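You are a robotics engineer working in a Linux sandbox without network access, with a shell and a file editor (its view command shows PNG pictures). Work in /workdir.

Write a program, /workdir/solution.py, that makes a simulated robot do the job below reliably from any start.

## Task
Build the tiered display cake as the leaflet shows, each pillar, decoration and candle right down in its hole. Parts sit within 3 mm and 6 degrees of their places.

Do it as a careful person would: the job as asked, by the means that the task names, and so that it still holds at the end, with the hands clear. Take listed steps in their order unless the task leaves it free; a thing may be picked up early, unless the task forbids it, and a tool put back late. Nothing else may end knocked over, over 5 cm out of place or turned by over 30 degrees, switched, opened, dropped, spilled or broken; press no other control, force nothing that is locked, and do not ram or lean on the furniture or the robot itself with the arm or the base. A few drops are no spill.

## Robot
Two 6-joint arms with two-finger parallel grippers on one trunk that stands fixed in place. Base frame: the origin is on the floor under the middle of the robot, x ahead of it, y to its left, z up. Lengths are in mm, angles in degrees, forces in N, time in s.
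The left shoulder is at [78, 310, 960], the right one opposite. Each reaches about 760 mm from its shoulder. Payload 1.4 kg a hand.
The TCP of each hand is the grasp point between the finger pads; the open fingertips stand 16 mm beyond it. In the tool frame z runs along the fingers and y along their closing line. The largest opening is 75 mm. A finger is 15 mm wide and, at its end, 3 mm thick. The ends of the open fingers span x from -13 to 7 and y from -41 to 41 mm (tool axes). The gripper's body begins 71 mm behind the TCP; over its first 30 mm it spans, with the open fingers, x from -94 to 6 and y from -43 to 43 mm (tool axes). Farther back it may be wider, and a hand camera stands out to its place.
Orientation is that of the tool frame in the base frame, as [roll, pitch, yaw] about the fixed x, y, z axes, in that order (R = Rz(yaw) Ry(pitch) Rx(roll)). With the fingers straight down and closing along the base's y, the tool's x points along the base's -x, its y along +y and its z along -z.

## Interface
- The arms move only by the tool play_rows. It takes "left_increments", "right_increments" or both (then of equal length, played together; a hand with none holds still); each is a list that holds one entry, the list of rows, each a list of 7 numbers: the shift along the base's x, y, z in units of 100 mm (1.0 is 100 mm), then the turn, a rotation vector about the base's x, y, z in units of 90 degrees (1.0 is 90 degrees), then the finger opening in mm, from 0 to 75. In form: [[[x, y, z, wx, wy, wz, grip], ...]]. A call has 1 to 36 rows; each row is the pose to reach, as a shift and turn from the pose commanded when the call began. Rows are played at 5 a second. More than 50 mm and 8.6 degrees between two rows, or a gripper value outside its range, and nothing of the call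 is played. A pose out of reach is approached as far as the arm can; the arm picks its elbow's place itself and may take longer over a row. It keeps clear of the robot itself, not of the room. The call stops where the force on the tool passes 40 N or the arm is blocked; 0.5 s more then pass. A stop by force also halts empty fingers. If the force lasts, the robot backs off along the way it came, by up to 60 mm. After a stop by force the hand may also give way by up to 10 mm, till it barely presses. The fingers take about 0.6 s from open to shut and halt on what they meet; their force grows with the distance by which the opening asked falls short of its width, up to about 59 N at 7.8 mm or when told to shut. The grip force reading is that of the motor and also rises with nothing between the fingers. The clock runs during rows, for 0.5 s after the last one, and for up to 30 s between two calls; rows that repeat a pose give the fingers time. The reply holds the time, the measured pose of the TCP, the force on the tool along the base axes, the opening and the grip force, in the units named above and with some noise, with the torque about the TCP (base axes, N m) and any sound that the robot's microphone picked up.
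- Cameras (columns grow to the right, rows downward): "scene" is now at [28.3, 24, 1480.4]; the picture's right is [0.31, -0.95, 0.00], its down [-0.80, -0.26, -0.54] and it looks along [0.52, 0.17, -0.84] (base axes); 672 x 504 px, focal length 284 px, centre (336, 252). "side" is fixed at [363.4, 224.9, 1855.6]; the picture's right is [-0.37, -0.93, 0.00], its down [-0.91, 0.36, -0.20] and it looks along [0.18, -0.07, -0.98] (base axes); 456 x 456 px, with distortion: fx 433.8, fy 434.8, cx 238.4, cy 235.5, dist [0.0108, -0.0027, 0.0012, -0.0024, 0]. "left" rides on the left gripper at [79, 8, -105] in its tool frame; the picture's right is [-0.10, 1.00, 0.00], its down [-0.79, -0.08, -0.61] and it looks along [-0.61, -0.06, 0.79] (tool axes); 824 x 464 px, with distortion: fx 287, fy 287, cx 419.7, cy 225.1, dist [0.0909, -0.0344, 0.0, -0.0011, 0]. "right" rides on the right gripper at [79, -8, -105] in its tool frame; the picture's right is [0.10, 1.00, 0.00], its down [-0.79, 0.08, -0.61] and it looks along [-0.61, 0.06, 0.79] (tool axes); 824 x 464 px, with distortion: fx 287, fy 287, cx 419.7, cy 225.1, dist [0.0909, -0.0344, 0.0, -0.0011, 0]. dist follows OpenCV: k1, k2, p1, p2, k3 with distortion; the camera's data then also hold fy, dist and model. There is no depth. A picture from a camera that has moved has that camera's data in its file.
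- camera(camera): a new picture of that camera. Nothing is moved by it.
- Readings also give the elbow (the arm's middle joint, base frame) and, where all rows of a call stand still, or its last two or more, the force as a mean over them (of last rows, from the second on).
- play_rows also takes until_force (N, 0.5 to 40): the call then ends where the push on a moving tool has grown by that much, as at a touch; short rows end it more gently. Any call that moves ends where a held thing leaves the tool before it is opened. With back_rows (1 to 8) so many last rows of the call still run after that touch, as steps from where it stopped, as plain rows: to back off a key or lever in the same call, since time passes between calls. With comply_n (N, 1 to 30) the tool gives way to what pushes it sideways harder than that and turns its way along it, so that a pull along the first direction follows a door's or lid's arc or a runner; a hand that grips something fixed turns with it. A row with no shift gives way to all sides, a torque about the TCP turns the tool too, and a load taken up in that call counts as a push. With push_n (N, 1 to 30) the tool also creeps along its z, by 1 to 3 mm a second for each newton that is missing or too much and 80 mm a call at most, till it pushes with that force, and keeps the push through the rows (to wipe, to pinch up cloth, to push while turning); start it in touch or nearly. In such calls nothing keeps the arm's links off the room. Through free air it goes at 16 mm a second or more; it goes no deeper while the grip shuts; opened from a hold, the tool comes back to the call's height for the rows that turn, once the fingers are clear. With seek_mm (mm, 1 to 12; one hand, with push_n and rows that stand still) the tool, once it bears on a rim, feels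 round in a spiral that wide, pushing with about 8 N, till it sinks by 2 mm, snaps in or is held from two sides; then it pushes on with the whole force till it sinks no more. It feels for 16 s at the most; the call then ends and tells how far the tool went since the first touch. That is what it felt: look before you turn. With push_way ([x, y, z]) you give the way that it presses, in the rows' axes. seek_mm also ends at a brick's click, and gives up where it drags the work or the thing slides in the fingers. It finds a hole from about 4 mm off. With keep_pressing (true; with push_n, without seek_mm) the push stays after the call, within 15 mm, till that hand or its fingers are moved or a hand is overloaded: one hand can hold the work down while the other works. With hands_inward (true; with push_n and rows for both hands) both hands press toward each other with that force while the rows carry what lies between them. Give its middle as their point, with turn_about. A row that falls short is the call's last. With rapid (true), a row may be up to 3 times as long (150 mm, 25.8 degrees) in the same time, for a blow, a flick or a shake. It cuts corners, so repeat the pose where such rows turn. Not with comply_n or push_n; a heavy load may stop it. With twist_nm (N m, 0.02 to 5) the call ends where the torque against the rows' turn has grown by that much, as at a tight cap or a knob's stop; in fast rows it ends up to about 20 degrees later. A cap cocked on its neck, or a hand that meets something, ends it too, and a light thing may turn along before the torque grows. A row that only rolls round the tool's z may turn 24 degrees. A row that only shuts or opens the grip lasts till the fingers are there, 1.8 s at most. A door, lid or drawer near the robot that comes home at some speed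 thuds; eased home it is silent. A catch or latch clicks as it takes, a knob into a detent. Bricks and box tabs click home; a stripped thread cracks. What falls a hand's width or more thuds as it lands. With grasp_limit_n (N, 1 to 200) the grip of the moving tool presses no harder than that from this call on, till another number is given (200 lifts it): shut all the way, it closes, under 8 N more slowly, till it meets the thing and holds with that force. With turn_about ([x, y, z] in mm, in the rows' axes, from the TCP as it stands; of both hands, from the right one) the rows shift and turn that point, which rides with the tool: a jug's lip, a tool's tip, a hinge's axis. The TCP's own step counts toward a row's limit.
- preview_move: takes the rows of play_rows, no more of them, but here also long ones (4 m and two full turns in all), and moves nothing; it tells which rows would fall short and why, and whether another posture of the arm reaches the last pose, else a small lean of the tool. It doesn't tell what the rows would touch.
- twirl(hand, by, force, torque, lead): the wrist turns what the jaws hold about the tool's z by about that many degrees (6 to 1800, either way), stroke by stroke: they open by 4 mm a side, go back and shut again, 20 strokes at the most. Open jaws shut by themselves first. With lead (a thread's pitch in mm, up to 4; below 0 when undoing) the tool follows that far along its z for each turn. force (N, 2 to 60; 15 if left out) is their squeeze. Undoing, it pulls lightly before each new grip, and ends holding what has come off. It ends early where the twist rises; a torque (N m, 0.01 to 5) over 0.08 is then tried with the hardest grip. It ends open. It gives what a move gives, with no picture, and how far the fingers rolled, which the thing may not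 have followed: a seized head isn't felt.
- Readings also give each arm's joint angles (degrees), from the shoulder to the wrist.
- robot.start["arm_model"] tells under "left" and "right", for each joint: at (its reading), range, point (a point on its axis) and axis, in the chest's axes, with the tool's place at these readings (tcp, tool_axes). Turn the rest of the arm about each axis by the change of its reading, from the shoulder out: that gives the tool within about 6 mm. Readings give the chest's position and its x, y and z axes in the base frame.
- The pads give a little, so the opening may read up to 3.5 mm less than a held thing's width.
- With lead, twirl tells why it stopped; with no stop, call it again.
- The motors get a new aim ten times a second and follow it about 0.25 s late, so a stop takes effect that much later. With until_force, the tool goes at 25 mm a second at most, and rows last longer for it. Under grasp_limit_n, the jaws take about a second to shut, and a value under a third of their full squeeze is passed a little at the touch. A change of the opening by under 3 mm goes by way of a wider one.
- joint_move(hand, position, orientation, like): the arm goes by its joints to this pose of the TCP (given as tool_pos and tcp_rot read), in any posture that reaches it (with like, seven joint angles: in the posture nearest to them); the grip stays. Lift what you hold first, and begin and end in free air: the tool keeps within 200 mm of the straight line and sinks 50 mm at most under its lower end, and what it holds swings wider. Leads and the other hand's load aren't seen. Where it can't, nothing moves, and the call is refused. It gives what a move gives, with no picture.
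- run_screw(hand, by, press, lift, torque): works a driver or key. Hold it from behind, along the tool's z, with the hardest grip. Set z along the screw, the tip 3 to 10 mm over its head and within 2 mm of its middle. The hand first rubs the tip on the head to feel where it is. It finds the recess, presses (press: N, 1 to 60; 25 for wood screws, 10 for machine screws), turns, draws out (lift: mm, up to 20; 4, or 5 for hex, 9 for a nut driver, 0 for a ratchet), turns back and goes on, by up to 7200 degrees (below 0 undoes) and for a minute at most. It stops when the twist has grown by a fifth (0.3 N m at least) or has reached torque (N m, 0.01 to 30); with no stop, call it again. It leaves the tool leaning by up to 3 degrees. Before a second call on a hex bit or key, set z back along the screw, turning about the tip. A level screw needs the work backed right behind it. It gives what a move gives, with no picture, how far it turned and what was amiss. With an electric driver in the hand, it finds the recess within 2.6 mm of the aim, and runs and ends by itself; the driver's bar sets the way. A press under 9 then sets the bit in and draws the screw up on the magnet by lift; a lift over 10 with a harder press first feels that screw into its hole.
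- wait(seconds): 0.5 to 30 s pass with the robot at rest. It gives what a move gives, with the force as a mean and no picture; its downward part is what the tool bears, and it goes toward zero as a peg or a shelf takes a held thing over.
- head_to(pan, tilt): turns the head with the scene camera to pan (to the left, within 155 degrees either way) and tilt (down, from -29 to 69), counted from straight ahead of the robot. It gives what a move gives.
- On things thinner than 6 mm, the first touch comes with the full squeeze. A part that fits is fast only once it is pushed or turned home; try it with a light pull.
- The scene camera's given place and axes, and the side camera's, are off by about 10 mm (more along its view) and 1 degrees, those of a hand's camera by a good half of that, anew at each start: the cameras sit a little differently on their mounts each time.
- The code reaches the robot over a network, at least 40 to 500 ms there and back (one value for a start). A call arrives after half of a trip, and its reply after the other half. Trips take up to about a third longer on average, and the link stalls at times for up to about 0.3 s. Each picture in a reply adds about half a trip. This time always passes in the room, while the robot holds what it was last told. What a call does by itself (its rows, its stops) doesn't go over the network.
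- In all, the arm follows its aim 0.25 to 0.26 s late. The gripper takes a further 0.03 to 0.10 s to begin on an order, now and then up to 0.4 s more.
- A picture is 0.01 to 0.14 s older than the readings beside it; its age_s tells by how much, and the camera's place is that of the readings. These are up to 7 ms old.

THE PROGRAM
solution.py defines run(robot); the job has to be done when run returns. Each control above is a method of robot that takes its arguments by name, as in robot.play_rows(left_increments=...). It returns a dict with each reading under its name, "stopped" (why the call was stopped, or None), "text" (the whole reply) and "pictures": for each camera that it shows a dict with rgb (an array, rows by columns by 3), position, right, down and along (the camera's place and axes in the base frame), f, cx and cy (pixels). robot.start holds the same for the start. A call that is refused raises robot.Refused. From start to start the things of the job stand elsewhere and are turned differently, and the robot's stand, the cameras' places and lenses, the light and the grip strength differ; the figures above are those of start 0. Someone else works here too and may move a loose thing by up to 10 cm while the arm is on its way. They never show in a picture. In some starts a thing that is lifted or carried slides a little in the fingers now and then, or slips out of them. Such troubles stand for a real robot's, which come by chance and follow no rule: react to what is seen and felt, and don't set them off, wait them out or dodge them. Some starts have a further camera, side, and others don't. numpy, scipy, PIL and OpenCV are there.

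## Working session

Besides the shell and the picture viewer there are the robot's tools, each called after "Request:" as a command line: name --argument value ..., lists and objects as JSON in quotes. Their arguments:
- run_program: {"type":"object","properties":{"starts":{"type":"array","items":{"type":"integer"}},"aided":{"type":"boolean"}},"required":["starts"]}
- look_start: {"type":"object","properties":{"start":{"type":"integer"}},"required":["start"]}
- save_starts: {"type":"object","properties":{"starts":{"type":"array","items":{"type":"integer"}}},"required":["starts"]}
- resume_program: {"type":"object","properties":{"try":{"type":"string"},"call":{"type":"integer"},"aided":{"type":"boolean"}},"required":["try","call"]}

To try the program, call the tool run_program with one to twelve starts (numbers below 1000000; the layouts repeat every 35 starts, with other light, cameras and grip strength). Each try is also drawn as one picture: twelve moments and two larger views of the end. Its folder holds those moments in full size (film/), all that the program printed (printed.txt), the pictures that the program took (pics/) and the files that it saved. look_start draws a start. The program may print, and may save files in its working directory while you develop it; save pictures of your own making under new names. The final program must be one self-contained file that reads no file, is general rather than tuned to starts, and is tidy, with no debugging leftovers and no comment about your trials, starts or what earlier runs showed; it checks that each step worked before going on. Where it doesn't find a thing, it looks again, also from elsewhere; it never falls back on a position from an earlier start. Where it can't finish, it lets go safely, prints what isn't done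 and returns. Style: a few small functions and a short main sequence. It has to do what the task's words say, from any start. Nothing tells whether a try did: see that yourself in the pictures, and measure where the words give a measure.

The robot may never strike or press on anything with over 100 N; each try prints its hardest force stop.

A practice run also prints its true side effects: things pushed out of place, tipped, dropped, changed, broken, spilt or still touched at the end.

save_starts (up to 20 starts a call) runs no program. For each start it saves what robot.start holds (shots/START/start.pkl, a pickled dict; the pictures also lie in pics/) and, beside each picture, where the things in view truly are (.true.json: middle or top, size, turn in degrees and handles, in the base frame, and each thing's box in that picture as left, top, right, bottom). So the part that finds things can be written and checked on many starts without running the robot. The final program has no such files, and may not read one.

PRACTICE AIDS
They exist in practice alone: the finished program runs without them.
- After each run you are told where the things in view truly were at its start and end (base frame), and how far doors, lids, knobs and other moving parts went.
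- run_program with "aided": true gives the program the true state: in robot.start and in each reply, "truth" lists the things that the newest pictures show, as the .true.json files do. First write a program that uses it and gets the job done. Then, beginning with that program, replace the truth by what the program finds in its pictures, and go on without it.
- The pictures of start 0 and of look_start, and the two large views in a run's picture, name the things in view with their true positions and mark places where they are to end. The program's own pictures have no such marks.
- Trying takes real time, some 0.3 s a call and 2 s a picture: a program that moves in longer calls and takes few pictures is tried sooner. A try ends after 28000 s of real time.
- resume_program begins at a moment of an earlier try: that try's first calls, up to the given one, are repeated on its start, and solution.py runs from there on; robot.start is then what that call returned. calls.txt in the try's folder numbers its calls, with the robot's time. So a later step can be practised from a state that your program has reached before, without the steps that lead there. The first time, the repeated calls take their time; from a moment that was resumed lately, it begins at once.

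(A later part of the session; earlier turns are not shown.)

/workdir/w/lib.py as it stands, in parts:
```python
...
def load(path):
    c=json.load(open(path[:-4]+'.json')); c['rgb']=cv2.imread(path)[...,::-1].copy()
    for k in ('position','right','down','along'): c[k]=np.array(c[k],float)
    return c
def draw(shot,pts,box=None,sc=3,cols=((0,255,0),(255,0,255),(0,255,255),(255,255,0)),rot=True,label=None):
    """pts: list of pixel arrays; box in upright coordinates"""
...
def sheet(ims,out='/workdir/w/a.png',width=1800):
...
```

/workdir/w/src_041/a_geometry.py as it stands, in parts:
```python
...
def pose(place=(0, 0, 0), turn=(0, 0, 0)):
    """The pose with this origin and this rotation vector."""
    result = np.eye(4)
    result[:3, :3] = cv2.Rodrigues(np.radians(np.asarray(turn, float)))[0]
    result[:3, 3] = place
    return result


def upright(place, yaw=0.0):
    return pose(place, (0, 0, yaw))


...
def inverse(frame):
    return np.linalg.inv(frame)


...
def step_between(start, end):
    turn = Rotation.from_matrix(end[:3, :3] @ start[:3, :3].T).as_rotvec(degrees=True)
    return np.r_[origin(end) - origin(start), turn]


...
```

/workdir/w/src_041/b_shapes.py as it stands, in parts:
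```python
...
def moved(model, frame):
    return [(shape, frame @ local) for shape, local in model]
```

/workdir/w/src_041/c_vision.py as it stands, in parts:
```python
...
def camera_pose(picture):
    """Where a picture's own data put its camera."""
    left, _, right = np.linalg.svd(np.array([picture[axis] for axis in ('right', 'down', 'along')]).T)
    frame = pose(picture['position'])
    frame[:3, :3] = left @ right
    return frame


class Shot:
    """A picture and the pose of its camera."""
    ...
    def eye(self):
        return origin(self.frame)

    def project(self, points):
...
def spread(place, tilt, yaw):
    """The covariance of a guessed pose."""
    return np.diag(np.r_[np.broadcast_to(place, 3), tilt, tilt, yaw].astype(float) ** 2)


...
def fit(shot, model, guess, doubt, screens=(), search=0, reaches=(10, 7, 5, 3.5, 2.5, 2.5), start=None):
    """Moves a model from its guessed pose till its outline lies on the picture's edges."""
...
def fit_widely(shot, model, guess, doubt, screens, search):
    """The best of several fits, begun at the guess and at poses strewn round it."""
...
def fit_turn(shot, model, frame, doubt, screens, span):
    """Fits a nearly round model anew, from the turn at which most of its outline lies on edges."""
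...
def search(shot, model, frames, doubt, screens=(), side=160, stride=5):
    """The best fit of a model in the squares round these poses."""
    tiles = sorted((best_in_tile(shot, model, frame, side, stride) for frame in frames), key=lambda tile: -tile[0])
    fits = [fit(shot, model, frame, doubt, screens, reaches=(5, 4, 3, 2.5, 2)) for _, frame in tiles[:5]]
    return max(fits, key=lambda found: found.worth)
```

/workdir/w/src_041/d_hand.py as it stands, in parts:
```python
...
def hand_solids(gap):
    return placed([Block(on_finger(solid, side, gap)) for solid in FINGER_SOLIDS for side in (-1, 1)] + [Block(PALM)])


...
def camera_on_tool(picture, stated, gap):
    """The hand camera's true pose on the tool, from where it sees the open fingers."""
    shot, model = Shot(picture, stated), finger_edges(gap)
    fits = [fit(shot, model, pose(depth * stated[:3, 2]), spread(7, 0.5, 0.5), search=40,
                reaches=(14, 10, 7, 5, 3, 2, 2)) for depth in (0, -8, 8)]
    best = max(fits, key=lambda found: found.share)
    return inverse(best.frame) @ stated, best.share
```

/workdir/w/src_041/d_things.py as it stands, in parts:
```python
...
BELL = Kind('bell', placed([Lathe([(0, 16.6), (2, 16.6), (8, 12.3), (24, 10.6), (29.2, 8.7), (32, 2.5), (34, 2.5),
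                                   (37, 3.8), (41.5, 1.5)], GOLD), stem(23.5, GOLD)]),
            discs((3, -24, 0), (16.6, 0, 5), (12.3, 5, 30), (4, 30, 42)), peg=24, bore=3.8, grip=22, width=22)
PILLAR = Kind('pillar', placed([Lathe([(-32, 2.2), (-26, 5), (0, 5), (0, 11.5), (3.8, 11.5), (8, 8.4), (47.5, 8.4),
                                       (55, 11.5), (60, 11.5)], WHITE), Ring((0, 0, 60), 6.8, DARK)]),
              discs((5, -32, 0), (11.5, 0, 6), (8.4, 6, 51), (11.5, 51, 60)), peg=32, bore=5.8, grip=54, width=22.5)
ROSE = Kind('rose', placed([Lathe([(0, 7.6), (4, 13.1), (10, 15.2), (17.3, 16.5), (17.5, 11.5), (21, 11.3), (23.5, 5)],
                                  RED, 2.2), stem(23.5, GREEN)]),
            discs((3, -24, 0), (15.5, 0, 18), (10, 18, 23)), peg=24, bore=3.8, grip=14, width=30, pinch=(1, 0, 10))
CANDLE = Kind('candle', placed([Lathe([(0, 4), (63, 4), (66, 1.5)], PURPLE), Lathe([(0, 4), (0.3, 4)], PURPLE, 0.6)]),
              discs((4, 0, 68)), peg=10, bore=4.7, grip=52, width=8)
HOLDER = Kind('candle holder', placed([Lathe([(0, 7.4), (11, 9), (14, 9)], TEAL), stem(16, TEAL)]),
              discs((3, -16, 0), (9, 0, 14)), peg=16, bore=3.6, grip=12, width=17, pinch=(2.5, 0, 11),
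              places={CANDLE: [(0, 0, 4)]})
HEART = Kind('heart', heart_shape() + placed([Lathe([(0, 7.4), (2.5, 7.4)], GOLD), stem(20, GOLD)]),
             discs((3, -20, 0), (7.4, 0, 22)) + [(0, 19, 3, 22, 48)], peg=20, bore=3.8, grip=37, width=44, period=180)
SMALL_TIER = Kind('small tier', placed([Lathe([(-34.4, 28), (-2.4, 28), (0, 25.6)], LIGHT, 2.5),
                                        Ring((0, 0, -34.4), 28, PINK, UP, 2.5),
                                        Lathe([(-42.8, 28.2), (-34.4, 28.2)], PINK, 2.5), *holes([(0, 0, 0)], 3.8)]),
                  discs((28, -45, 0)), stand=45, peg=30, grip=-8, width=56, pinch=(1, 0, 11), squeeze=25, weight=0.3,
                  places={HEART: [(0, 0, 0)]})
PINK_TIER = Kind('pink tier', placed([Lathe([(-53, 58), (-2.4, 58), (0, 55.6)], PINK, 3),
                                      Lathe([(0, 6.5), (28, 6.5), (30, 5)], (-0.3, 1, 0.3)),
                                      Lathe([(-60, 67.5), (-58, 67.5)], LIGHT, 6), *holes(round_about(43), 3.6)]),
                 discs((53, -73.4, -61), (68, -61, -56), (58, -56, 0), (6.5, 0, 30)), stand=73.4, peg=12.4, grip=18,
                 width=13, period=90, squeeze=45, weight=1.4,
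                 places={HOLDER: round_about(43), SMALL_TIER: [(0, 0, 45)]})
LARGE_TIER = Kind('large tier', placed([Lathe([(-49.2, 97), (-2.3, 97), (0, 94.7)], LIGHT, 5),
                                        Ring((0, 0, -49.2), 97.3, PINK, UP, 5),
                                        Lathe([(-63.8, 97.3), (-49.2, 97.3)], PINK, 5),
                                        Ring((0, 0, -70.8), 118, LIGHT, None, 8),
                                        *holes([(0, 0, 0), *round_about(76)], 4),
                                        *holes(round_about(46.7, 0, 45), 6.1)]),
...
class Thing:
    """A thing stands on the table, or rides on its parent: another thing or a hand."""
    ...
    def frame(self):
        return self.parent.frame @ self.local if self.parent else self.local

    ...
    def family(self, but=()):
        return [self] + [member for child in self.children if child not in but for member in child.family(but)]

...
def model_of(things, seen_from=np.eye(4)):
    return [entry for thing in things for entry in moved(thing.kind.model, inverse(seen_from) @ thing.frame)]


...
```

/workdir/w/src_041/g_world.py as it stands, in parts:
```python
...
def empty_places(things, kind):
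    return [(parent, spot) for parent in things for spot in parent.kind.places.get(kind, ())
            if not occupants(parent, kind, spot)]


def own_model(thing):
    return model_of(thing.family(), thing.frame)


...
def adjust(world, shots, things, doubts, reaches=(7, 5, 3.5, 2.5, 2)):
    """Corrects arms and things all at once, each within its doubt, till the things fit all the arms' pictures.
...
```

```bash
cd /workdir/w; cat > ends.py <<'EOF'
"""ends.py PREFIX : the last two hand pictures of each try, with every part measured against its place"""
from lib import *
def LOG(*a): pass
class A:
    children=[]; gap=75; camera=np.eye(4)
    def lineage(s): return [s]
    def correct(s,f): s.frame=f
ims=[]
for d in sorted(glob.glob('/workdir/runs/%s*'%sys.argv[1])):
    cake=Thing(LARGE_TIER)
    for kind in (BELL,PILLAR,ROSE,PINK_TIER,SMALL_TIER,HOLDER,CANDLE,HEART):
        for parent,spot in empty_places(cake.family(),kind): Thing(kind,parent.frame@pose(spot),parent)
    shots={}; hands={}
    for side in ('left','right'):
        p=load(sorted(glob.glob(d+f'/pics/*_{side}.png'),key=lambda p:int(os.path.basename(p).split('_')[0]))[-1]); s=Shot(p,camera_pose(p))
        y=8 if side=='left' else -8; sg=np.sign(y)
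        mount=camera_pose(dict(position=(79,y,-105),right=(-.1*sg,1,0),down=(-.79,-.08*sg,-.61),along=(-.61,-.06*sg,.79)))
        mount=camera_on_tool(load(glob.glob(d+f'/pics/00[1-9]_{side}.png')[0]),mount,75)[0]
        hand=lambda s,m=mount: moved(hand_solids(75),s.frame@inverse(m))
        M=own_model(cake); ray=s.frame[:3,2]
        best=search(s,M,[upright((x,y,822)) for x in (520,640) for y in (120,230)],spread(12,2,8),hand(s))
        best=fit_widely(s,M,best.frame,spread(25,4,10),hand(s),60); best=fit_turn(s,M,best.frame,spread(10,3,5),hand(s),30); best=fit(s,M,best.frame,spread(10,3,5),hand(s))
        a=A(); a.side=side; a.frame=inverse(best.frame)@s.frame; shots[a]=s; hands[a]=hand; s.frame=a.frame; s.share=best.share
    class W:
        def screens(seen): return [e for a in shots for e in hands[a](shots[a])]+model_of([t for t in cake.family() if t not in seen])
    parts=cake.family()[1:]; seats={t:t.local for t in parts}
    for k in range(2):
        m=adjust(W,shots,[cake,*parts],{**{a:spread(5,1.5,1.5) for a in shots},**{t:spread(2,1.5 if t.kind.stand else 3,6 if t.kind.period else .1) for t in parts}},(5,3.5,2.5,2))
        if k==0:
            for t in parts: t.local=seats[t]
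    print(os.path.basename(d),*['%.2f'%s.share for s in shots.values()],end=' | ')
    for kind in (BELL,ROSE,PINK_TIER,SMALL_TIER,CANDLE,HEART):
        T=[t for t in parts if t.kind is kind]; o=np.array([step_between(seats[t],t.local) for t in T]); sh=[np.concatenate([m[a,t] for a in shots]) for t in T]
        print('%s %.1fmm %.1f°'%(kind.name.split()[0],np.linalg.norm(o[:,:3],axis=1).max(),np.linalg.norm(o[:,3:5],axis=1).max())+(' yaw %.1f'%o[0,5] if kind.period else '')+' (%.2f)'%min([x.mean() for x in sh if len(x)>8] or [-1]),end='; ')
    print()
    for a,s in shots.items():
        c=s.size-1-s.project([(0,0,80)])[0]; x0=int(np.clip(c[0]-85,0,824-170)); y0=int(np.clip(c[1]-150,0,464-290))
        ims.append(draw(s,[np.zeros((0,2))],[x0,y0,x0+170,y0+290],1.3,label=os.path.basename(d).split('start')[1]+' '+a.side))
sheet(ims,width=1780)
EOF
python3 ends.py 042
```

```text
    moved left [ 1.78  1.29 -1.48 -0.25  0.14 -0.05]
    moved right [ 1.93 -0.3  -1.47  0.09  0.13  0.14]
    moved bell [ 0.26  0.23 -0.03  0.2   0.04  0.  ]
    moved pillar [-0.09  0.14 -0.14 -0.05 -0.04  0.  ]
    moved pillar [ 0.25  0.43  2.37 -0.2   0.75 -0.  ]
    moved pillar [ 0.44  0.06  0.22  0.55 -0.77  0.  ]
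    moved pillar [ 0.28  0.73  0.76 -0.02  0.15 -0.  ]
    moved rose [0. 0. 0. 0. 0. 0.]
    moved rose [-0.23 -0.22 -0.6  -0.27  0.64 -0.  ]
    moved rose [ 0.45  0.33 -0.69 -0.1   0.5   0.  ]
    moved rose [-0.37  0.5  -0.46 -0.6   0.16 -0.  ]
    moved pink tier [ 1.35  0.54 -1.52 -0.12  0.39  0.45]
    moved small tier [ 0.11  0.07 -0.69 -0.27 -0.23  0.  ]
    moved heart [ 0.35 -0.07  0.21 -0.12  0.59 -0.05]
    moved candle holder [-0.17  0.05 -0.11  0.05 -0.26  0.  ]
    moved candle [-0.19  0.13 -0.    0.07 -0.26  0.  ]
    moved candle holder [-0.15  0.22 -0.3   0.41 -0.15 -0.  ]
    moved candle [-0.1  -0.21 -1.19  0.24 -0.32 -0.  ]
    moved candle holder [-0.06  0.35 -1.33 -0.13 -0.13  0.  ]
    moved candle [-0.11 -0.08 -0.78  0.13 -0.01 -0.  ]
    moved candle holder [ 0.22 -0.07 -1.07  0.09 -0.14 -0.  ]
    moved candle [-0.36  0.18 -0.75  0.01 -0.2   0.  ]
  adjust l/large tier 0.90(269) l/bell 1.00(37) l/pillar 0.67(9) l/pillar 1.00(84) l/pillar 0.75(73) l/pillar 0.00(0) l/rose 0.00(0) l/rose 1.00(63) l/rose 1.00(63) l/rose 1.00(42) l/pink tier 0.92(168) l/small tier 0.60(165) l/heart 0.83(99) l/candle holder 0.00(0) l/candle 0.85(20) l/candle holder 1.00(55) l/candle 0.99(85) l/candle holder 1.00(40) l/candle 1.00(84) l/candle holder 0.92(38) l/candle 0.99(85) r/large tier 0.92(284) r/bell 0.62(42) r/pillar 0.00(0) r/pillar 1.00(65) r/pillar 0.82(84) r/pillar 0.88(50) r/rose 0.00(0) r/rose 0.00(4) r/rose 1.00(62) r/rose 0.97(62) r/pink tier 0.95(183) r/small tier 0.67(140) r/heart 0.95(55) r/candle holder 0.64(11) r/candle 1.00(26) r/candle holder 1.00(24) r/candle 1.00(6) r/candle holder 1.00(39) r/candle 0.96(85) r/candle holder 1.00(39) r/candle 0.99(85)
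    moved left [ 0.31  0.53 -0.01 -0.03  0.03 -0.09]
    moved right [ 0.45 -0.4  -0.02  0.01  0.02  0.09]
    moved bell [ 0.25  0.23 -0.03  0.17  0.05  0.  ]
    moved pillar [-0.09  0.14 -0.14 -0.05 -0.04  0.  ]
    moved pillar [ 0.27  0.48  2.31 -0.21  0.78  0.  ]
    moved pillar [ 0.54  0.05  0.2   0.61 -0.75  0.  ]
    moved pillar [ 0.28  0.75  0.78 -0.04  0.16 -0.  ]
    moved rose [0. 0. 0. 0. 0. 0.]
    moved rose [-0.22 -0.24 -0.58 -0.27  0.67  0.  ]
    moved rose [ 0.59  0.39 -0.86 -0.14  0.59  0.  ]
    moved rose [-0.34  0.47 -0.46 -0.53  0.13 -0.  ]
    moved pink tier [ 1.44  0.57 -1.61 -0.13  0.39  0.48]
    moved small tier [ 0.15  0.08 -0.7  -0.28 -0.23  0.  ]
    moved heart [ 0.38 -0.06  0.22 -0.12  0.63  0.17]
    moved candle holder [-0.2   0.06 -0.11  0.06 -0.28  0.  ]
    moved candle [-0.2   0.12 -0.    0.09 -0.27 -0.  ]
    moved candle holder [-0.13  0.27 -0.3   0.34 -0.12 -0.  ]
    moved candle [-0.11 -0.29 -1.2   0.26 -0.33 -0.  ]
    moved candle holder [ 0.07  0.4  -1.39 -0.13 -0.06  0.  ]
    moved candle [-0.11 -0.05 -0.77  0.15 -0.06 -0.  ]
    moved candle holder [ 0.25 -0.09 -1.09  0.09 -0.12 -0.  ]
    moved candle [-0.34  0.16 -0.74 -0.01 -0.21  0.  ]
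  adjust l/large tier 0.90(268) l/bell 1.00(37) l/pillar 0.67(9) l/pillar 1.00(84) l/pillar 0.73(73) l/pillar 0.00(0) l/rose 0.00(0) l/rose 1.00(63) l/rose 1.00(63) l/rose 1.00(42) l/pink tier 0.92(168) l/small tier 0.61(165) l/heart 0.82(99) l/candle holder 0.00(0) l/candle 0.81(21) l/candle holder 1.00(55) l/candle 0.99(85) l/candle holder 1.00(40) l/candle 1.00(84) l/candle holder 0.89(38) l/candle 0.99(85) r/large tier 0.92(284) r/bell 0.63(43) r/pillar 0.00(0) r/pillar 1.00(65) r/pillar 0.83(84) r/pillar 0.90(50) r/rose 0.00(0) r/rose 0.00(3) r/rose 1.00(62) r/rose 0.97(62) r/pink tier 0.95(183) r/small tier 0.67(140) r/heart 0.95(55) r/candle holder 0.64(11) r/candle 1.00(26) r/candle holder 1.00(24) r/candle 1.00(6) r/candle holder 1.00(38) r/candle 0.96(85) r/candle holder 1.00(39) r/candle 0.99(85)
042_start103 0.88 0.87 | bell 0.3mm 0.2° (0.80); rose 1.1mm 0.7° (0.95); pink 2.2mm 0.4° yaw 0.5 (0.93); small 0.7mm 0.4° (0.64); candle 1.2mm 0.4° (0.91); heart 0.4mm 0.6° yaw 0.2 (0.86); 
    moved left [ 0.83  1.5  -2.31 -0.13 -0.08 -0.21]
    moved right [ 3.1   0.14 -1.58  0.06  0.25  0.2 ]
    moved bell [-0.2  -0.19  0.56  0.47  0.17  0.  ]
    moved pillar [0. 0. 0. 0. 0. 0.]
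    moved pillar [ 0.42  0.55  1.2  -0.13  0.51 -0.  ]
    moved pillar [ 0.38 -0.37  0.86  0.04 -0.67 -0.  ]
    moved pillar [ 0.22  0.21  0.4   0.2   0.14 -0.  ]
    moved rose [0. 0. 0. 0. 0. 0.]
    moved rose [ 0.08 -0.3  -0.45  0.29  0.84 -0.  ]
    moved rose [-0.32  0.01 -0.86 -0.4   0.15  0.  ]
    moved rose [-0.43  0.25 -0.48 -0.09  0.35  0.  ]
    moved pink tier [ 0.96  0.22 -1.5  -0.35  0.4  -0.56]
    moved small tier [-0.58  0.26 -0.7  -0.2  -0.53 -0.  ]
    moved heart [-0.47 -0.77  0.27 -0.61  0.25 -2.49]
    moved candle holder [ 0.11 -0.1  -0.44 -0.02  0.02 -0.  ]
    moved candle [ 0.11 -0.1  -0.44 -0.03  0.01  0.  ]
    moved candle holder [ 0.19  0.26 -0.26  0.54 -0.56 -0.  ]
    moved candle [-0.35  0.24 -1.08  0.48 -0.77 -0.  ]
    moved candle holder [ 0.02 -0.28 -1.49  0.02  0.25 -0.  ]
    moved candle [ 0.1  -0.32 -0.36  0.2   0.02 -0.  ]
    moved candle holder [ 0.29 -0.47 -0.3  -0.1  -0.41  0.  ]
    moved candle [-0.18 -0.06 -1.08 -0.09 -0.44  0.  ]
  adjust l/large tier 0.90(262) l/bell 1.00(45) l/pillar 0.00(0) l/pillar 1.00(88) l/pillar 0.71(78) l/pillar 0.00(0) l/rose 0.00(0) l/rose 1.00(65) l/rose 1.00(64) l/rose 1.00(55) l/pink tier 0.88(171) l/small tier 0.65(167) l/heart 0.83(93) l/candle holder 0.00(0) l/candle 1.00(11) l/candle holder 1.00(55) l/candle 0.98(85) l/candle holder 1.00(37) l/candle 0.99(87) l/candle holder 0.96(56) l/candle 0.98(86) r/large tier 0.90(281) r/bell 0.91(55) r/pillar 0.00(0) r/pillar 0.97(60) r/pillar 0.79(94) r/pillar 0.66(62) r/rose 0.00(0) r/rose 0.00(0) r/rose 1.00(66) r/rose 1.00(67) r/pink tier 0.97(182) r/small tier 0.72(150) r/heart 0.96(78) r/candle holder 0.00(0) r/candle 0.95(39) r/candle holder 0.00(0) r/candle 0.92(39) r/candle holder 0.89(38) r/candle 0.86(85) r/candle holder 0.98(55) r/candle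 0.81(86)
    moved left [-0.08  0.62 -0.35 -0.04 -0.04 -0.09]
    moved right [ 0.76 -0.59 -0.13  0.01  0.01  0.15]
    moved bell [-0.24 -0.19  0.54  0.45  0.17  0.  ]
    moved pillar [0. 0. 0. 0. 0. 0.]
    moved pillar [ 0.4   0.61  1.14 -0.15  0.58 -0.  ]
    moved pillar [ 0.63 -0.33  1.2   0.15 -0.92  0.  ]
    moved pillar [ 0.19  0.26  0.4   0.18  0.15 -0.  ]
    moved rose [0. 0. 0. 0. 0. 0.]
    moved rose [ 0.09 -0.29 -0.45  0.31  0.87 -0.  ]
    moved rose [-0.21  0.09 -1.1  -0.47  0.17  0.  ]
    moved rose [-0.35  0.27 -0.53 -0.01  0.4  -0.  ]
    moved pink tier [ 1.    0.28 -1.62 -0.37  0.38 -0.57]
    moved small tier [-0.56  0.26 -0.74 -0.21 -0.54 -0.  ]
    moved heart [-0.4  -0.75  0.27 -0.55  0.26 -2.29]
    moved candle holder [ 0.09 -0.09 -0.43 -0.01  0.    0.  ]
    moved candle [ 0.09 -0.09 -0.43 -0.02 -0.01  0.  ]
    moved candle holder [ 0.24  0.29 -0.17  0.52 -0.57 -0.  ]
    moved candle [-0.37  0.2  -1.15  0.48 -0.82 -0.  ]
    moved candle holder [ 0.14 -0.25 -1.55  0.    0.32 -0.  ]
    moved candle [ 0.11 -0.32 -0.34  0.21  0.03 -0.  ]
    moved candle holder [ 0.33 -0.5  -0.29 -0.05 -0.39  0.  ]
    moved candle [-0.13 -0.08 -1.12 -0.11 -0.45  0.  ]
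  adjust l/large tier 0.90(262) l/bell 1.00(45) l/pillar 0.00(0) l/pillar 1.00(88) l/pillar 0.75(79) l/pillar 0.00(0) l/rose 0.00(0) l/rose 1.00(65) l/rose 1.00(64) l/rose 1.00(55) l/pink tier 0.87(172) l/small tier 0.65(166) l/heart 0.81(93) l/candle holder 0.00(0) l/candle 1.00(11) l/candle holder 1.00(55) l/candle 0.98(85) l/candle holder 1.00(37) l/candle 0.99(87) l/candle holder 0.98(56) l/candle 0.98(86) r/large tier 0.89(281) r/bell 0.89(56) r/pillar 0.00(0) r/pillar 0.97(59) r/pillar 0.70(104) r/pillar 0.66(61) r/rose 0.00(0) r/rose 0.00(0) r/rose 1.00(66) r/rose 1.00(67) r/pink tier 0.97(182) r/small tier 0.71(151) r/heart 0.96(78) r/candle holder 0.00(0) r/candle 0.95(39) r/candle holder 0.00(0) r/candle 0.92(39) r/candle holder 0.87(38) r/candle 0.86(85) r/candle holder 0.96(55) r/candle 0.81(86)
042_start104 0.87 0.85 | bell 0.6mm 0.5° (0.94); rose 1.1mm 0.9° (1.00); pink 1.9mm 0.5° yaw -0.6 (0.92); small 1.0mm 0.6° (0.68); candle 1.2mm 0.9° (0.90); heart 0.9mm 0.6° yaw -2.3 (0.88); 
    moved left [-0.14  0.85 -2.33 -0.08 -0.21 -0.04]
    moved right [ 2.02  1.   -1.12  0.07  0.37 -0.05]
    moved bell [-0.73  0.18  0.94  0.54  0.96 -0.  ]
    moved pillar [0. 0. 0. 0. 0. 0.]
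    moved pillar [ 0.51  0.34  1.77 -1.14  0.6  -0.  ]
    moved pillar [ 0.47  0.52  0.23  0.54 -0.99  0.  ]
    moved pillar [ 0.11  0.62  0.6   0.31  0.46 -0.  ]
    moved rose [-0.5   0.12 -0.39  0.1  -0.25  0.  ]
    moved rose [-0.06 -0.19 -0.64  0.08  1.05 -0.  ]
    moved rose [-0.4   0.27 -0.98 -0.06  0.58 -0.  ]
    moved rose [ 0.    0.37 -0.59 -0.11  1.05  0.  ]
    moved pink tier [ 1.    0.69 -1.22 -0.09  0.3   0.13]
    moved small tier [ 0.31 -0.06 -0.96 -0.23 -0.16 -0.  ]
    moved heart [ 0.33 -0.45  0.24 -0.91  1.01 -0.51]
    moved candle holder [ 0.51 -0.12 -0.21 -0.    0.19 -0.  ]
    moved candle [ 0.39 -0.31 -0.78  0.2   0.15 -0.  ]
    moved candle holder [-0.29 -0.11 -0.55 -0.08  0.23  0.  ]
    moved candle [-0.25 -0.17 -1.23 -0.21 -0.02  0.  ]
    moved candle holder [ 0.1  -0.04 -1.66 -0.24  0.24  0.  ]
    moved candle [-0.07 -0.26 -0.27  0.17  0.08 -0.  ]
    moved candle holder [-0.11 -0.47 -0.4  -0.02 -0.47  0.  ]
    moved candle [-0.36 -0.14 -1.45 -0.01 -0.2   0.  ]
  adjust l/large tier 0.89(265) l/bell 1.00(45) l/pillar 0.00(0) l/pillar 1.00(84) l/pillar 0.67(76) l/pillar 0.00(0) l/rose 0.00(0) l/rose 1.00(65) l/rose 1.00(64) l/rose 0.98(60) l/pink tier 0.89(171) l/small tier 0.66(164) l/heart 0.92(79) l/candle holder 0.00(0) l/candle 0.50(6) l/candle holder 0.87(55) l/candle 0.99(85) l/candle holder 1.00(37) l/candle 0.99(88) l/candle holder 0.98(55) l/candle 0.95(85) r/large tier 0.91(277) r/bell 0.97(32) r/pillar 0.00(0) r/pillar 0.98(44) r/pillar 0.70(87) r/pillar 0.75(68) r/rose 0.95(21) r/rose 0.00(0) r/rose 1.00(64) r/rose 1.00(63) r/pink tier 0.96(174) r/small tier 0.81(124) r/heart 0.97(80) r/candle holder 0.96(28) r/candle 0.95(60) r/candle holder 0.95(22) r/candle 0.98(52) r/candle holder 1.00(37) r/candle 0.99(87) r/candle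 holder 0.98(55) r/candle 0.97(86)
    moved left [-0.28  0.33 -0.4  -0.02 -0.07 -0.05]
    moved right [ 0.46 -0.07 -0.01 -0.02  0.02  0.07]
    moved bell [-0.69  0.18  0.91  0.52  0.87 -0.  ]
    moved pillar [0. 0. 0. 0. 0. 0.]
    moved pillar [ 0.47  0.34  1.78 -1.2   0.53 -0.  ]
    moved pillar [ 0.52  0.56  0.25  0.54 -0.93  0.  ]
    moved pillar [ 0.1   0.63  0.6   0.3   0.42 -0.  ]
    moved rose [-0.52  0.16 -0.38  0.08 -0.27 -0.  ]
    moved rose [-0.04 -0.2  -0.63  0.08  1.06  0.  ]
    moved rose [-0.34  0.33 -1.16 -0.14  0.6  -0.  ]
    moved rose [ 0.05  0.36 -0.6  -0.12  1.09  0.  ]
    moved pink tier [ 0.98  0.74 -1.33 -0.13  0.3   0.17]
    moved small tier [ 0.36 -0.1  -0.98 -0.21 -0.15 -0.  ]
    moved heart [ 0.31 -0.44  0.25 -0.86  0.99 -0.45]
    moved candle holder [ 0.51 -0.11 -0.23 -0.    0.19 -0.  ]
    moved candle [ 0.41 -0.34 -0.82  0.22  0.15 -0.  ]
    moved candle holder [-0.32 -0.11 -0.51 -0.09  0.29  0.  ]
    moved candle [-0.29 -0.17 -1.2  -0.15  0.03  0.  ]
    moved candle holder [ 0.15  0.02 -1.66 -0.22  0.25  0.  ]
    moved candle [-0.04 -0.26 -0.31  0.19  0.09 -0.  ]
    moved candle holder [-0.1  -0.52 -0.38 -0.   -0.42  0.  ]
    moved candle [-0.39 -0.16 -1.47 -0.01 -0.19  0.  ]
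  adjust l/large tier 0.89(265) l/bell 1.00(45) l/pillar 0.00(0) l/pillar 1.00(84) l/pillar 0.70(74) l/pillar 0.00(0) l/rose 0.00(0) l/rose 1.00(65) l/rose 1.00(64) l/rose 0.98(60) l/pink tier 0.89(171) l/small tier 0.66(164) l/heart 0.92(79) l/candle holder 0.00(0) l/candle 0.50(6) l/candle holder 0.89(55) l/candle 0.95(85) l/candle holder 1.00(37) l/candle 0.99(88) l/candle holder 0.96(55) l/candle 0.96(85) r/large tier 0.91(277) r/bell 0.94(32) r/pillar 0.00(0) r/pillar 0.98(44) r/pillar 0.73(85) r/pillar 0.75(69) r/rose 0.95(21) r/rose 0.00(0) r/rose 1.00(64) r/rose 1.00(63) r/pink tier 0.96(174) r/small tier 0.81(124) r/heart 0.97(80) r/candle holder 0.96(28) r/candle 0.95(60) r/candle holder 0.95(22) r/candle 0.96(53) r/candle holder 1.00(37) r/candle 0.99(88) r/candle holder 1.00(55) r/candle 0.97(86)
042_start105 0.87 0.89 | bell 1.2mm 1.0° (0.97); rose 1.3mm 1.1° (0.95); pink 1.8mm 0.3° yaw 0.2 (0.92); small 1.0mm 0.3° (0.73); candle 1.5mm 0.3° (0.91); heart 0.6mm 1.3° yaw -0.4 (0.95); 
    moved left [ 1.48  1.28 -1.78 -0.27  0.08 -0.1 ]
    moved right [ 1.1  -1.08 -2.52  0.25 -0.01  0.1 ]
    moved bell [ 0.34 -0.26 -0.11  0.13  0.08  0.  ]
    moved pillar [ 0.05 -0.07  0.07  0.02  0.02  0.  ]
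    moved pillar [ 0.82 -0.26  2.11 -0.35 -0.3   0.  ]
    moved pillar [ 0.1  -0.62  0.22  0.14 -0.47 -0.  ]
    moved pillar [ 0.57  0.44  0.84 -0.15  0.14  0.  ]
    moved rose [0. 0. 0. 0. 0. 0.]
    moved rose [-0.2  -0.03 -0.3   0.18  0.04 -0.  ]
    moved rose [-0.13 -0.05 -0.43  0.09 -0.25  0.  ]
    moved rose [-0.79 -0.45  0.05 -0.5  -0.26 -0.  ]
    moved pink tier [ 0.97  0.27 -1.32 -0.22  0.42  0.66]
    moved small tier [-0.59 -0.26 -0.58 -0.17 -0.31 -0.  ]
    moved heart [ 0.01 -0.27  0.07  0.14  0.38 -0.67]
    moved candle holder [ 0.03 -0.38 -0.53  0.51 -0.07 -0.  ]
    moved candle [ 0.05 -0.34 -0.42  0.42 -0.06 -0.  ]
    moved candle holder [-0.7   0.29 -0.45  0.21 -0.19 -0.  ]
    moved candle [-0.24 -0.06 -0.75  0.18 -0.34 -0.  ]
    moved candle holder [-0.24  0.31 -1.27  0.03  0.08 -0.  ]
    moved candle [ 0.17  0.37 -0.61  0.18  0.07 -0.  ]
    moved candle holder [ 0.19 -0.5  -0.89  0.1  -0.13 -0.  ]
    moved candle [ 0.16  0.38 -0.71 -0.06 -0.09  0.  ]
  adjust l/large tier 0.91(264) l/bell 1.00(45) l/pillar 1.00(5) l/pillar 0.98(83) l/pillar 0.71(68) l/pillar 0.00(0) l/rose 0.00(0) l/rose 1.00(64) l/rose 1.00(64) l/rose 0.96(48) l/pink tier 0.94(131) l/small tier 0.56(162) l/heart 0.86(65) l/candle holder 0.00(0) l/candle 0.75(16) l/candle holder 1.00(55) l/candle 0.99(86) l/candle holder 1.00(39) l/candle 0.99(86) l/candle holder 1.00(40) l/candle 1.00(84) r/large tier 0.93(283) r/bell 0.95(37) r/pillar 0.00(0) r/pillar 0.98(52) r/pillar 0.85(85) r/pillar 0.77(47) r/rose 0.00(0) r/rose 0.00(0) r/rose 1.00(64) r/rose 1.00(64) r/pink tier 0.98(180) r/small tier 0.80(142) r/heart 0.91(108) r/candle holder 0.50(2) r/candle 0.65(69) r/candle holder 0.71(21) r/candle 1.00(43) r/candle holder 1.00(39) r/candle 0.93(85) r/candle holder 1.00(40) r/candle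 0.95(85)
    moved left [ 0.02  0.64 -0.42 -0.01 -0.05 -0.13]
    moved right [ 0.18 -0.73 -0.62  0.07 -0.06  0.11]
    moved bell [ 0.35 -0.26 -0.18  0.14  0.01  0.  ]
    moved pillar [ 0.06 -0.1   0.08  0.03  0.02  0.  ]
< truncated lines 170-400 >
...0(39) r/candle 0.99(85)
    moved left [-0.14  0.52 -0.46 -0.02 -0.07 -0.09]
    moved right [-0.27 -0.12 -0.65  0.06 -0.07 -0.01]
    moved bell [ 0.11  0.02  0.28 -0.09  0.27  0.  ]
    moved pillar [-0.16  0.13 -0.21 -0.06 -0.07 -0.  ]
    moved pillar [ 0.24 -0.33  0.72  0.03  1.14 -0.  ]
    moved pillar [ 0.15 -0.08  0.2   0.14 -0.62 -0.  ]
    moved pillar [ 0.29  0.18  0.41  0.02  0.05 -0.  ]
    moved rose [0. 0. 0. 0. 0. 0.]
    moved rose [-0.65 -0.08 -0.32 -0.01 -0.54 -0.  ]
    moved rose [-0.25  0.34 -0.56  0.24 -0.22 -0.  ]
    moved rose [-0.3   0.42 -0.05 -0.5  -0.19 -0.  ]
    moved pink tier [ 0.81  0.27 -1.47 -0.17  0.39  0.11]
    moved small tier [-0.18 -0.64 -0.54 -0.03 -0.07  0.  ]
    moved heart [ 0.16 -0.08  0.12  0.14  0.7   0.01]
    moved candle holder [ 0.01  0.16 -0.2  -0.02 -0.05  0.  ]
    moved candle [-0.12  0.24 -0.4   0.05 -0.03 -0.  ]
    moved candle holder [-0.21  0.07 -0.45  0.35 -0.1  -0.  ]
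    moved candle [ 0.07 -0.21 -0.8   0.08 -0.17 -0.  ]
    moved candle holder [-0.2   0.27 -1.18 -0.21 -0.06  0.  ]
    moved candle [ 0.14  0.01 -0.58  0.34 -0.04 -0.  ]
    moved candle holder [-0.09 -0.29 -1.11  0.01 -0.14  0.  ]
    moved candle [-0.39 -0.24 -0.43  0.13 -0.19 -0.  ]
  adjust l/large tier 0.91(266) l/bell 1.00(44) l/pillar 1.00(5) l/pillar 0.93(82) l/pillar 0.87(68) l/pillar 0.00(0) l/rose 0.00(0) l/rose 1.00(63) l/rose 1.00(63) l/rose 1.00(44) l/pink tier 0.87(173) l/small tier 0.52(164) l/heart 0.90(100) l/candle holder 0.00(0) l/candle 0.89(19) l/candle holder 1.00(56) l/candle 0.99(86) l/candle holder 1.00(39) l/candle 0.99(86) l/candle holder 0.92(39) l/candle 1.00(84) r/large tier 0.86(289) r/bell 0.70(46) r/pillar 0.00(0) r/pillar 0.82(66) r/pillar 0.86(90) r/pillar 0.81(58) r/rose 0.00(0) r/rose 0.83(24) r/rose 1.00(63) r/rose 1.00(66) r/pink tier 0.92(183) r/small tier 0.71(138) r/heart 0.93(108) r/candle holder 1.00(10) r/candle 0.89(55) r/candle holder 1.00(24) r/candle 1.00(32) r/candle holder 1.00(38) r/candle 0.98(85) r/candle holder 1.00(39) r/candle 0.99(85)
042_start111 0.89 0.86 | bell 0.3mm 0.3° (0.84); rose 0.7mm 0.5° (0.95); pink 1.7mm 0.4° yaw 0.1 (0.90); small 0.9mm 0.1° (0.61); candle 0.8mm 0.3° (0.89); heart 0.2mm 0.7° yaw 0.0 (0.91); 
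    moved left [ 0.39  0.19 -2.67 -0.13 -0.13  0.08]
    moved right [ 2.84 -0.17 -1.48  0.18  0.34  0.11]
    moved bell [ 0.4   0.09  0.   -0.08  0.07 -0.  ]
    moved pillar [ 0.12 -0.16  0.17  0.06  0.05 -0.  ]
    moved pillar [ 0.54  0.14  0.71  0.36  1.03 -0.  ]
    moved pillar [-0.3   0.4   0.8   0.06 -0.18  0.  ]
    moved pillar [ 0.27  0.9   0.77 -0.15  0.19  0.  ]
    moved rose [0. 0. 0. 0. 0. 0.]
    moved rose [-0.13 -0.06 -0.24 -0.36  0.24  0.  ]
    moved rose [-0.14  0.58 -0.92 -0.95 -0.12  0.  ]
    moved rose [-0.8   0.06 -0.47 -0.9  -0.06 -0.  ]
    moved pink tier [ 1.12  0.63 -1.67 -0.08  0.61  0.8 ]
    moved small tier [-0.48  0.09 -0.49 -0.23 -0.42  0.  ]
    moved heart [-0.16 -0.38  0.11 -0.24  0.41  0.53]
    moved candle holder [-0.09  0.13 -0.25  0.49  0.13 -0.  ]
    moved candle [-0.08 -0.03 -0.45  0.54  0.15 -0.  ]
    moved candle holder [-0.46  0.23 -0.13  0.16  0.16 -0.  ]
    moved candle [ 0.07 -0.53 -1.04  0.15  0.1  -0.  ]
    moved candle holder [-0.07  0.09 -1.28 -0.03  0.03  0.  ]
    moved candle [ 0.07 -0.5  -0.6   0.1  -0.12 -0.  ]
    moved candle holder [-0.45 -0.51 -0.28  0.05 -0.11 -0.  ]
    moved candle [-0.12 -0.22 -1.13 -0.09  0.15  0.  ]
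  adjust l/large tier 0.91(269) l/bell 1.00(37) l/pillar 0.83(6) l/pillar 0.98(84) l/pillar 0.88(74) l/pillar 0.00(0) l/rose 0.00(0) l/rose 1.00(64) l/rose 1.00(64) l/rose 0.98(43) l/pink tier 0.92(171) l/small tier 0.56(164) l/heart 0.88(107) l/candle holder 0.00(0) l/candle 0.95(19) l/candle holder 1.00(54) l/candle 0.99(85) l/candle holder 1.00(39) l/candle 0.98(85) l/candle holder 1.00(55) l/candle 0.98(85) r/large tier 0.91(282) r/bell 0.95(38) r/pillar 0.00(0) r/pillar 0.96(57) r/pillar 0.90(100) r/pillar 0.89(47) r/rose 0.00(0) r/rose 0.00(0) r/rose 1.00(63) r/rose 1.00(64) r/pink tier 0.97(183) r/small tier 0.83(137) r/heart 0.89(107) r/candle holder 0.67(6) r/candle 0.76(68) r/candle holder 1.00(24) r/candle 1.00(42) r/candle holder 1.00(39) r/candle 0.96(85) r/candle holder 0.96(54) r/candle 0.99(85)
    moved left [-0.28 -0.16 -0.3  -0.05 -0.04  0.08]
    moved right [ 0.68 -0.61 -0.06 -0.01  0.    0.18]
    moved bell [ 0.4   0.1  -0.04 -0.1   0.07  0.  ]
    moved pillar [ 0.18 -0.2   0.25  0.08  0.08  0.  ]
    moved pillar [ 0.57  0.1   0.76  0.28  0.82 -0.  ]
    moved pillar [-0.19  0.35  0.85  0.08 -0.17 -0.  ]
    moved pillar [ 0.26  0.81  0.7  -0.1   0.2  -0.  ]
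    moved rose [0. 0. 0. 0. 0. 0.]
    moved rose [-0.21 -0.04 -0.32 -0.38  0.2   0.  ]
    moved rose [-0.1   0.49 -1.04 -0.9  -0.08  0.  ]
    moved rose [-0.66  0.06 -0.45 -0.82  0.05 -0.  ]
    moved pink tier [ 1.12  0.71 -1.73 -0.1   0.58  0.94]
    moved small tier [-0.44  0.09 -0.51 -0.21 -0.41  0.  ]
    moved heart [-0.12 -0.32  0.11 -0.18  0.39  0.59]
    moved candle holder [-0.11  0.15 -0.28  0.52  0.14 -0.  ]
    moved candle [-0.09 -0.01 -0.47  0.57  0.16 -0.  ]
    moved candle holder [-0.42  0.29 -0.15  0.19  0.21 -0.  ]
    moved candle [ 0.06 -0.53 -1.01  0.13  0.11 -0.  ]
    moved candle holder [-0.01  0.1  -1.3  -0.03  0.07  0.  ]
    moved candle [ 0.1  -0.48 -0.6   0.11 -0.12 -0.  ]
    moved candle holder [-0.41 -0.51 -0.29  0.11 -0.1  -0.  ]
    moved candle [-0.14 -0.23 -1.13 -0.14  0.19  0.  ]
  adjust l/large tier 0.91(269) l/bell 1.00(37) l/pillar 1.00(5) l/pillar 0.98(84) l/pillar 0.88(76) l/pillar 0.00(0) l/rose 0.00(0) l/rose 1.00(64) l/rose 1.00(64) l/rose 0.98(43) l/pink tier 0.92(171) l/small tier 0.56(164) l/heart 0.89(107) l/candle holder 0.00(0) l/candle 0.89(19) l/candle holder 1.00(54) l/candle 0.99(85) l/candle holder 1.00(39) l/candle 0.98(85) l/candle holder 1.00(55) l/candle 0.98(85) r/large tier 0.91(282) r/bell 0.92(38) r/pillar 0.00(0) r/pillar 0.96(57) r/pillar 0.89(99) r/pillar 0.89(47) r/rose 0.00(0) r/rose 0.00(0) r/rose 1.00(63) r/rose 1.00(64) r/pink tier 0.97(182) r/small tier 0.84(138) r/heart 0.89(107) r/candle holder 0.67(6) r/candle 0.76(68) r/candle holder 1.00(24) r/candle 1.00(42) r/candle holder 1.00(39) r/candle 0.98(85) r/candle holder 0.98(54) r/candle 0.99(85)
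042_start112 0.89 0.90 | bell 0.4mm 0.1° (0.96); rose 1.2mm 0.9° (0.99); pink 2.2mm 0.6° yaw 0.9 (0.94); small 0.7mm 0.5° (0.69); candle 1.2mm 0.6° (0.79); heart 0.4mm 0.4° yaw 0.6 (0.89); 
    moved left [ 0.8   0.1  -2.93 -0.29 -0.1   0.3 ]
    moved right [ 1.37  2.46 -0.92 -0.27  0.08 -0.03]
    moved bell [-0.88  0.31  0.95  0.28  1.35  0.  ]
    moved pillar [0. 0. 0. 0. 0. 0.]
    moved pillar [ 1.06  0.65  1.65 -0.14 -0.03 -0.  ]
    moved pillar [ 0.88  0.05  1.38  0.28 -0.59  0.  ]
    moved pillar [ 0.33  0.4   0.57 -0.06 -0.04  0.  ]
    moved rose [0. 0. 0. 0. 0. 0.]
    moved rose [-0.19  0.1  -0.63 -0.04  0.75  0.  ]
    moved rose [ 0.06  0.12 -1.06 -0.24  1.09 -0.  ]
    moved rose [ 0.16  0.25 -0.95  0.17  1.22 -0.  ]
    moved pink tier [ 0.63  1.16 -1.6  -0.06  0.25 -0.23]
    moved small tier [-0.49  0.43 -0.72 -0.   -0.53  0.  ]
    moved heart [-0.21 -0.15  0.23 -0.32  0.36  0.02]
    moved candle holder [ 0.13 -0.42 -0.67  0.22 -0.04 -0.  ]
    moved candle [ 0.02 -0.09 -0.25  0.15 -0.02 -0.  ]
    moved candle holder [ 0.23 -0.46 -0.19  0.14 -0.01 -0.  ]
    moved candle [-0.24 -0.42 -1.02 -0.04 -0.31  0.  ]
    moved candle holder [ 0.09 -0.1  -1.52 -0.18 -0.07  0.  ]
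    moved candle [ 0.19 -0.63 -0.25  0.1  -0.26  0.  ]
    moved candle holder [ 0.51  0.12 -0.57 -0.13 -0.14 -0.  ]
    moved candle [-0.02  0.24 -0.92  0.09 -0.17  0.  ]
  adjust l/large tier 0.87(263) l/bell 1.00(45) l/pillar 0.00(0) l/pillar 0.89(75) l/pillar 0.81(78) l/pillar 0.00(0) l/rose 0.00(0) l/rose 0.97(66) l/rose 1.00(63) l/rose 0.95(60) l/pink tier 0.83(171) l/small tier 0.57(166) l/heart 0.91(87) l/candle holder 0.00(0) l/candle 0.40(5) l/candle holder 0.84(56) l/candle 0.78(85) l/candle holder 0.97(38) l/candle 0.99(88) l/candle holder 0.91(55) l/candle 0.81(85) r/large tier 0.87(287) r/bell 0.84(50) r/pillar 0.00(0) r/pillar 0.74(53) r/pillar 0.72(100) r/pillar 0.88(69) r/rose 0.00(6) r/rose 0.00(0) r/rose 1.00(66) r/rose 1.00(63) r/pink tier 0.92(184) r/small tier 0.69(140) r/heart 0.87(108) r/candle holder 1.00(19) r/candle 1.00(33) r/candle holder 0.50(4) r/candle 0.76(55) r/candle holder 1.00(37) r/candle 0.99(87) r/candle holder 0.95(55) r/candle 0.96(85)
    moved left [-0.2   0.15 -0.42 -0.06 -0.05  0.03]
    moved right [ 0.09  0.45  0.15 -0.07  0.    0.  ]
    moved bell [-0.93  0.33  0.9   0.3   1.36 -0.  ]
    moved pillar [0. 0. 0. 0. 0. 0.]
    moved pillar [ 1.05  0.66  1.6  -0.2  -0.06 -0.  ]
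    moved pillar [ 0.87  0.05  1.37  0.18 -0.62 -0.  ]
    moved pillar [ 0.31  0.45  0.59 -0.13 -0.07  0.  ]
    moved rose [0. 0. 0. 0. 0. 0.]
    moved rose [-0.25  0.11 -0.7  -0.02  0.72  0.  ]
    moved rose [ 0.04  0.13 -1.15 -0.23  1.09 -0.  ]
    moved rose [ 0.15  0.29 -0.93  0.12  1.25  0.  ]
    moved pink tier [ 0.58  1.32 -1.71 -0.15  0.23 -0.19]
    moved small tier [-0.48  0.39 -0.74 -0.04 -0.48 -0.  ]
    moved heart [-0.29 -0.14  0.21 -0.2   0.43 -0.05]
    moved candle holder [ 0.12 -0.42 -0.68  0.25 -0.03 -0.  ]
    moved candle [ 0.02 -0.09 -0.26  0.17 -0.02 -0.  ]
    moved candle holder [ 0.19 -0.45 -0.18  0.29 -0.   -0.  ]
    moved candle [-0.26 -0.33 -0.95  0.1  -0.3   0.  ]
    moved candle holder [ 0.08 -0.12 -1.52 -0.17 -0.07 -0.  ]
    moved candle [ 0.2  -0.65 -0.27  0.1  -0.26  0.  ]
    moved candle holder [ 0.47  0.13 -0.58 -0.12 -0.16  0.  ]
    moved candle [-0.08  0.15 -0.94  0.11 -0.22  0.  ]
  adjust l/large tier 0.87(263) l/bell 1.00(45) l/pillar 0.00(0) l/pillar 0.89(75) l/pillar 0.82(78) l/pillar 0.00(0) l/rose 0.00(0) l/rose 0.97(66) l/rose 1.00(63) l/rose 0.93(60) l/pink tier 0.83(171) l/small tier 0.57(166) l/heart 0.91(87) l/candle holder 0.00(0) l/candle 0.20(5) l/candle holder 0.82(56) l/candle 0.76(85) l/candle holder 0.97(38) l/candle 0.99(88) l/candle holder 0.91(55) l/candle 0.89(85) r/large tier 0.87(287) r/bell 0.84(50) r/pillar 0.00(0) r/pillar 0.75(53) r/pillar 0.74(100) r/pillar 0.88(68) r/rose 0.00(6) r/rose 0.00(0) r/rose 1.00(66) r/rose 1.00(63) r/pink tier 0.92(184) r/small tier 0.69(140) r/heart 0.88(108) r/candle holder 1.00(19) r/candle 1.00(33) r/candle holder 0.50(4) r/candle 0.76(55) r/candle holder 1.00(37) r/candle 0.99(86) r/candle holder 0.95(55) r/candle 0.96(85)
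042_start136 0.85 0.83 | bell 1.3mm 1.4° (0.92); rose 1.2mm 1.3° (0.97); pink 2.2mm 0.3° yaw -0.2 (0.88); small 1.0mm 0.5° (0.62); candle 1.0mm 0.3° (0.76); heart 0.4mm 0.5° yaw -0.0 (0.89); 
    moved left [ 1.79  0.16 -1.84 -0.05  0.09 -0.04]
    moved right [ 2.8  -1.02 -1.25  0.1   0.2   0.27]
    moved bell [ 0.51 -0.46 -0.07 -0.47  0.26  0.  ]
    moved pillar [ 0.08 -0.25  0.2   0.07 -0.01 -0.  ]
    moved pillar [ 0.56  0.46  2.24 -0.56 -0.78 -0.  ]
    moved pillar [ 0.3   0.34  0.62  0.51 -0.19  0.  ]
    moved pillar [-0.36  0.54 -0.24 -0.08 -0.11  0.  ]
    moved rose [0. 0. 0. 0. 0. 0.]
    moved rose [ 0.26  0.08 -0.86 -0.71  0.95 -0.  ]
    moved rose [ 0.39  0.02 -1.11 -0.84  0.66  0.  ]
    moved rose [-0.43  0.09 -0.56 -0.66  0.53  0.  ]
    moved pink tier [ 1.    0.43 -1.33  0.11  0.03  0.61]
    moved small tier [-1.24 -0.42 -0.6   0.18  0.12 -0.  ]
    moved heart [ 0.11 -1.08  0.33 -0.23  0.57 -0.17]
    moved candle holder [-0.15 -0.04 -0.2   0.09 -0.49 -0.  ]
    moved candle [-0.15 -0.04 -0.2   0.08 -0.47 -0.  ]
    moved candle holder [ 0.38  0.27 -0.52 -0.02  0.8   0.  ]
    moved candle [-0.67 -0.21 -1.45  0.52  0.22 -0.  ]
    moved candle holder [ 0.3  -0.4  -1.38 -0.01 -0.01 -0.  ]
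    moved candle [ 0.08  0.25 -0.69 -0.24 -0.17  0.  ]
    moved candle holder [ 0.14  0.07 -0.13 -0.07 -0.01 -0.  ]
    moved candle [-0.24  0.09 -1.43 -0.   -0.19 -0.  ]
  adjust l/large tier 0.92(271) l/bell 1.00(26) l/pillar 0.52(23) l/pillar 0.71(95) l/pillar 0.77(64) l/pillar 0.00(0) l/rose 0.00(0) l/rose 1.00(65) l/rose 1.00(64) l/rose 0.93(29) l/pink tier 0.89(181) l/small tier 0.55(146) l/heart 0.89(108) l/candle holder 0.00(0) l/candle 0.93(42) l/candle holder 1.00(55) l/candle 1.00(84) l/candle holder 1.00(39) l/candle 0.99(85) l/candle holder 0.94(34) l/candle 0.73(85) r/large tier 0.90(278) r/bell 0.97(39) r/pillar 0.00(0) r/pillar 0.96(79) r/pillar 0.93(84) r/pillar 0.60(40) r/rose 0.00(0) r/rose 0.95(42) r/rose 1.00(64) r/rose 0.99(68) r/pink tier 0.94(177) r/small tier 0.65(153) r/heart 0.85(67) r/candle holder 0.00(0) r/candle 0.96(28) r/candle holder 0.98(55) r/candle 1.00(78) r/candle holder 0.95(37) r/candle 0.99(86) r/candle holder 0.85(55) r/candle 0.99(86)
    moved left [ 0.03  0.02 -0.06 -0.03  0.01  0.02]
    moved right [ 0.58 -0.75  0.02  0.01  0.03  0.14]
    moved bell [ 0.56 -0.49 -0.11 -0.42  0.25 -0.  ]
    moved pillar [ 0.11 -0.25  0.23  0.08 -0.   -0.  ]
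    moved pillar [ 0.6   0.44  2.23 -0.57 -0.81  0.  ]
    moved pillar [ 0.44  0.23  0.52  0.46 -0.23  0.  ]
    moved pillar [-0.36  0.52 -0.23 -0.04 -0.1   0.  ]
    moved rose [0. 0. 0. 0. 0. 0.]
    moved rose [ 0.18  0.11 -0.96 -0.76  0.88 -0.  ]
    moved rose [ 0.51 -0.06 -1.21 -0.78  0.77  0.  ]
    moved rose [-0.35  0.07 -0.55 -0.66  0.55  0.  ]
    moved pink tier [ 1.11  0.45 -1.42  0.12  0.04  0.69]
    moved small tier [-1.23 -0.44 -0.62  0.18  0.13 -0.  ]
    moved heart [ 0.11 -1.01  0.32 -0.16  0.65 -0.09]
    moved candle holder [-0.16 -0.03 -0.22  0.09 -0.5  -0.  ]
    moved candle [-0.16 -0.03 -0.22  0.08 -0.48 -0.  ]
    moved candle holder [ 0.4   0.35 -0.49 -0.03  0.86  0.  ]
    moved candle [-0.73 -0.21 -1.48  0.57  0.25 -0.  ]
    moved candle holder [ 0.46 -0.4  -1.44 -0.09  0.05  0.  ]
    moved candle [ 0.02  0.23 -0.68 -0.17 -0.25  0.  ]
    moved candle holder [ 0.15  0.02 -0.11 -0.11 -0.01  0.  ]
    moved candle [-0.23  0.07 -1.43 -0.   -0.17 -0.  ]
  adjust l/large tier 0.91(271) l/bell 1.00(26) l/pillar 0.59(22) l/pillar 0.71(94) l/pillar 0.84(67) l/pillar 0.00(0) l/rose 0.00(0) l/rose 1.00(65) l/rose 1.00(64) l/rose 0.93(29) l/pink tier 0.89(181) l/small tier 0.55(146) l/heart 0.89(108) l/candle holder 0.00(0) l/candle 0.93(42) l/candle holder 1.00(55) l/candle 1.00(84) l/candle holder 1.00(39) l/candle 0.99(85) l/candle holder 0.91(35) l/candle 0.73(85) r/large tier 0.90(278) r/bell 0.97(39) r/pillar 0.00(0) r/pillar 0.96(80) r/pillar 0.81(103) r/pillar 0.53(40) r/rose 0.00(0) r/rose 0.95(38) r/rose 1.00(64) r/rose 0.99(68) r/pink tier 0.94(177) r/small tier 0.65(153) r/heart 0.85(67) r/candle holder 0.00(0) r/candle 0.96(28) r/candle holder 0.96(55) r/candle 0.99(78) r/candle holder 0.92(37) r/candle 0.99(86) r/candle holder 0.87(55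) r/candle 0.99(85)
042_start137 0.85 0.88 | bell 0.7mm 0.5° (0.98); rose 1.3mm 1.2° (0.97); pink 1.9mm 0.1° yaw 0.7 (0.92); small 1.4mm 0.2° (0.61); candle 1.7mm 0.6° (0.86); heart 1.1mm 0.7° yaw -0.1 (0.87); 
```

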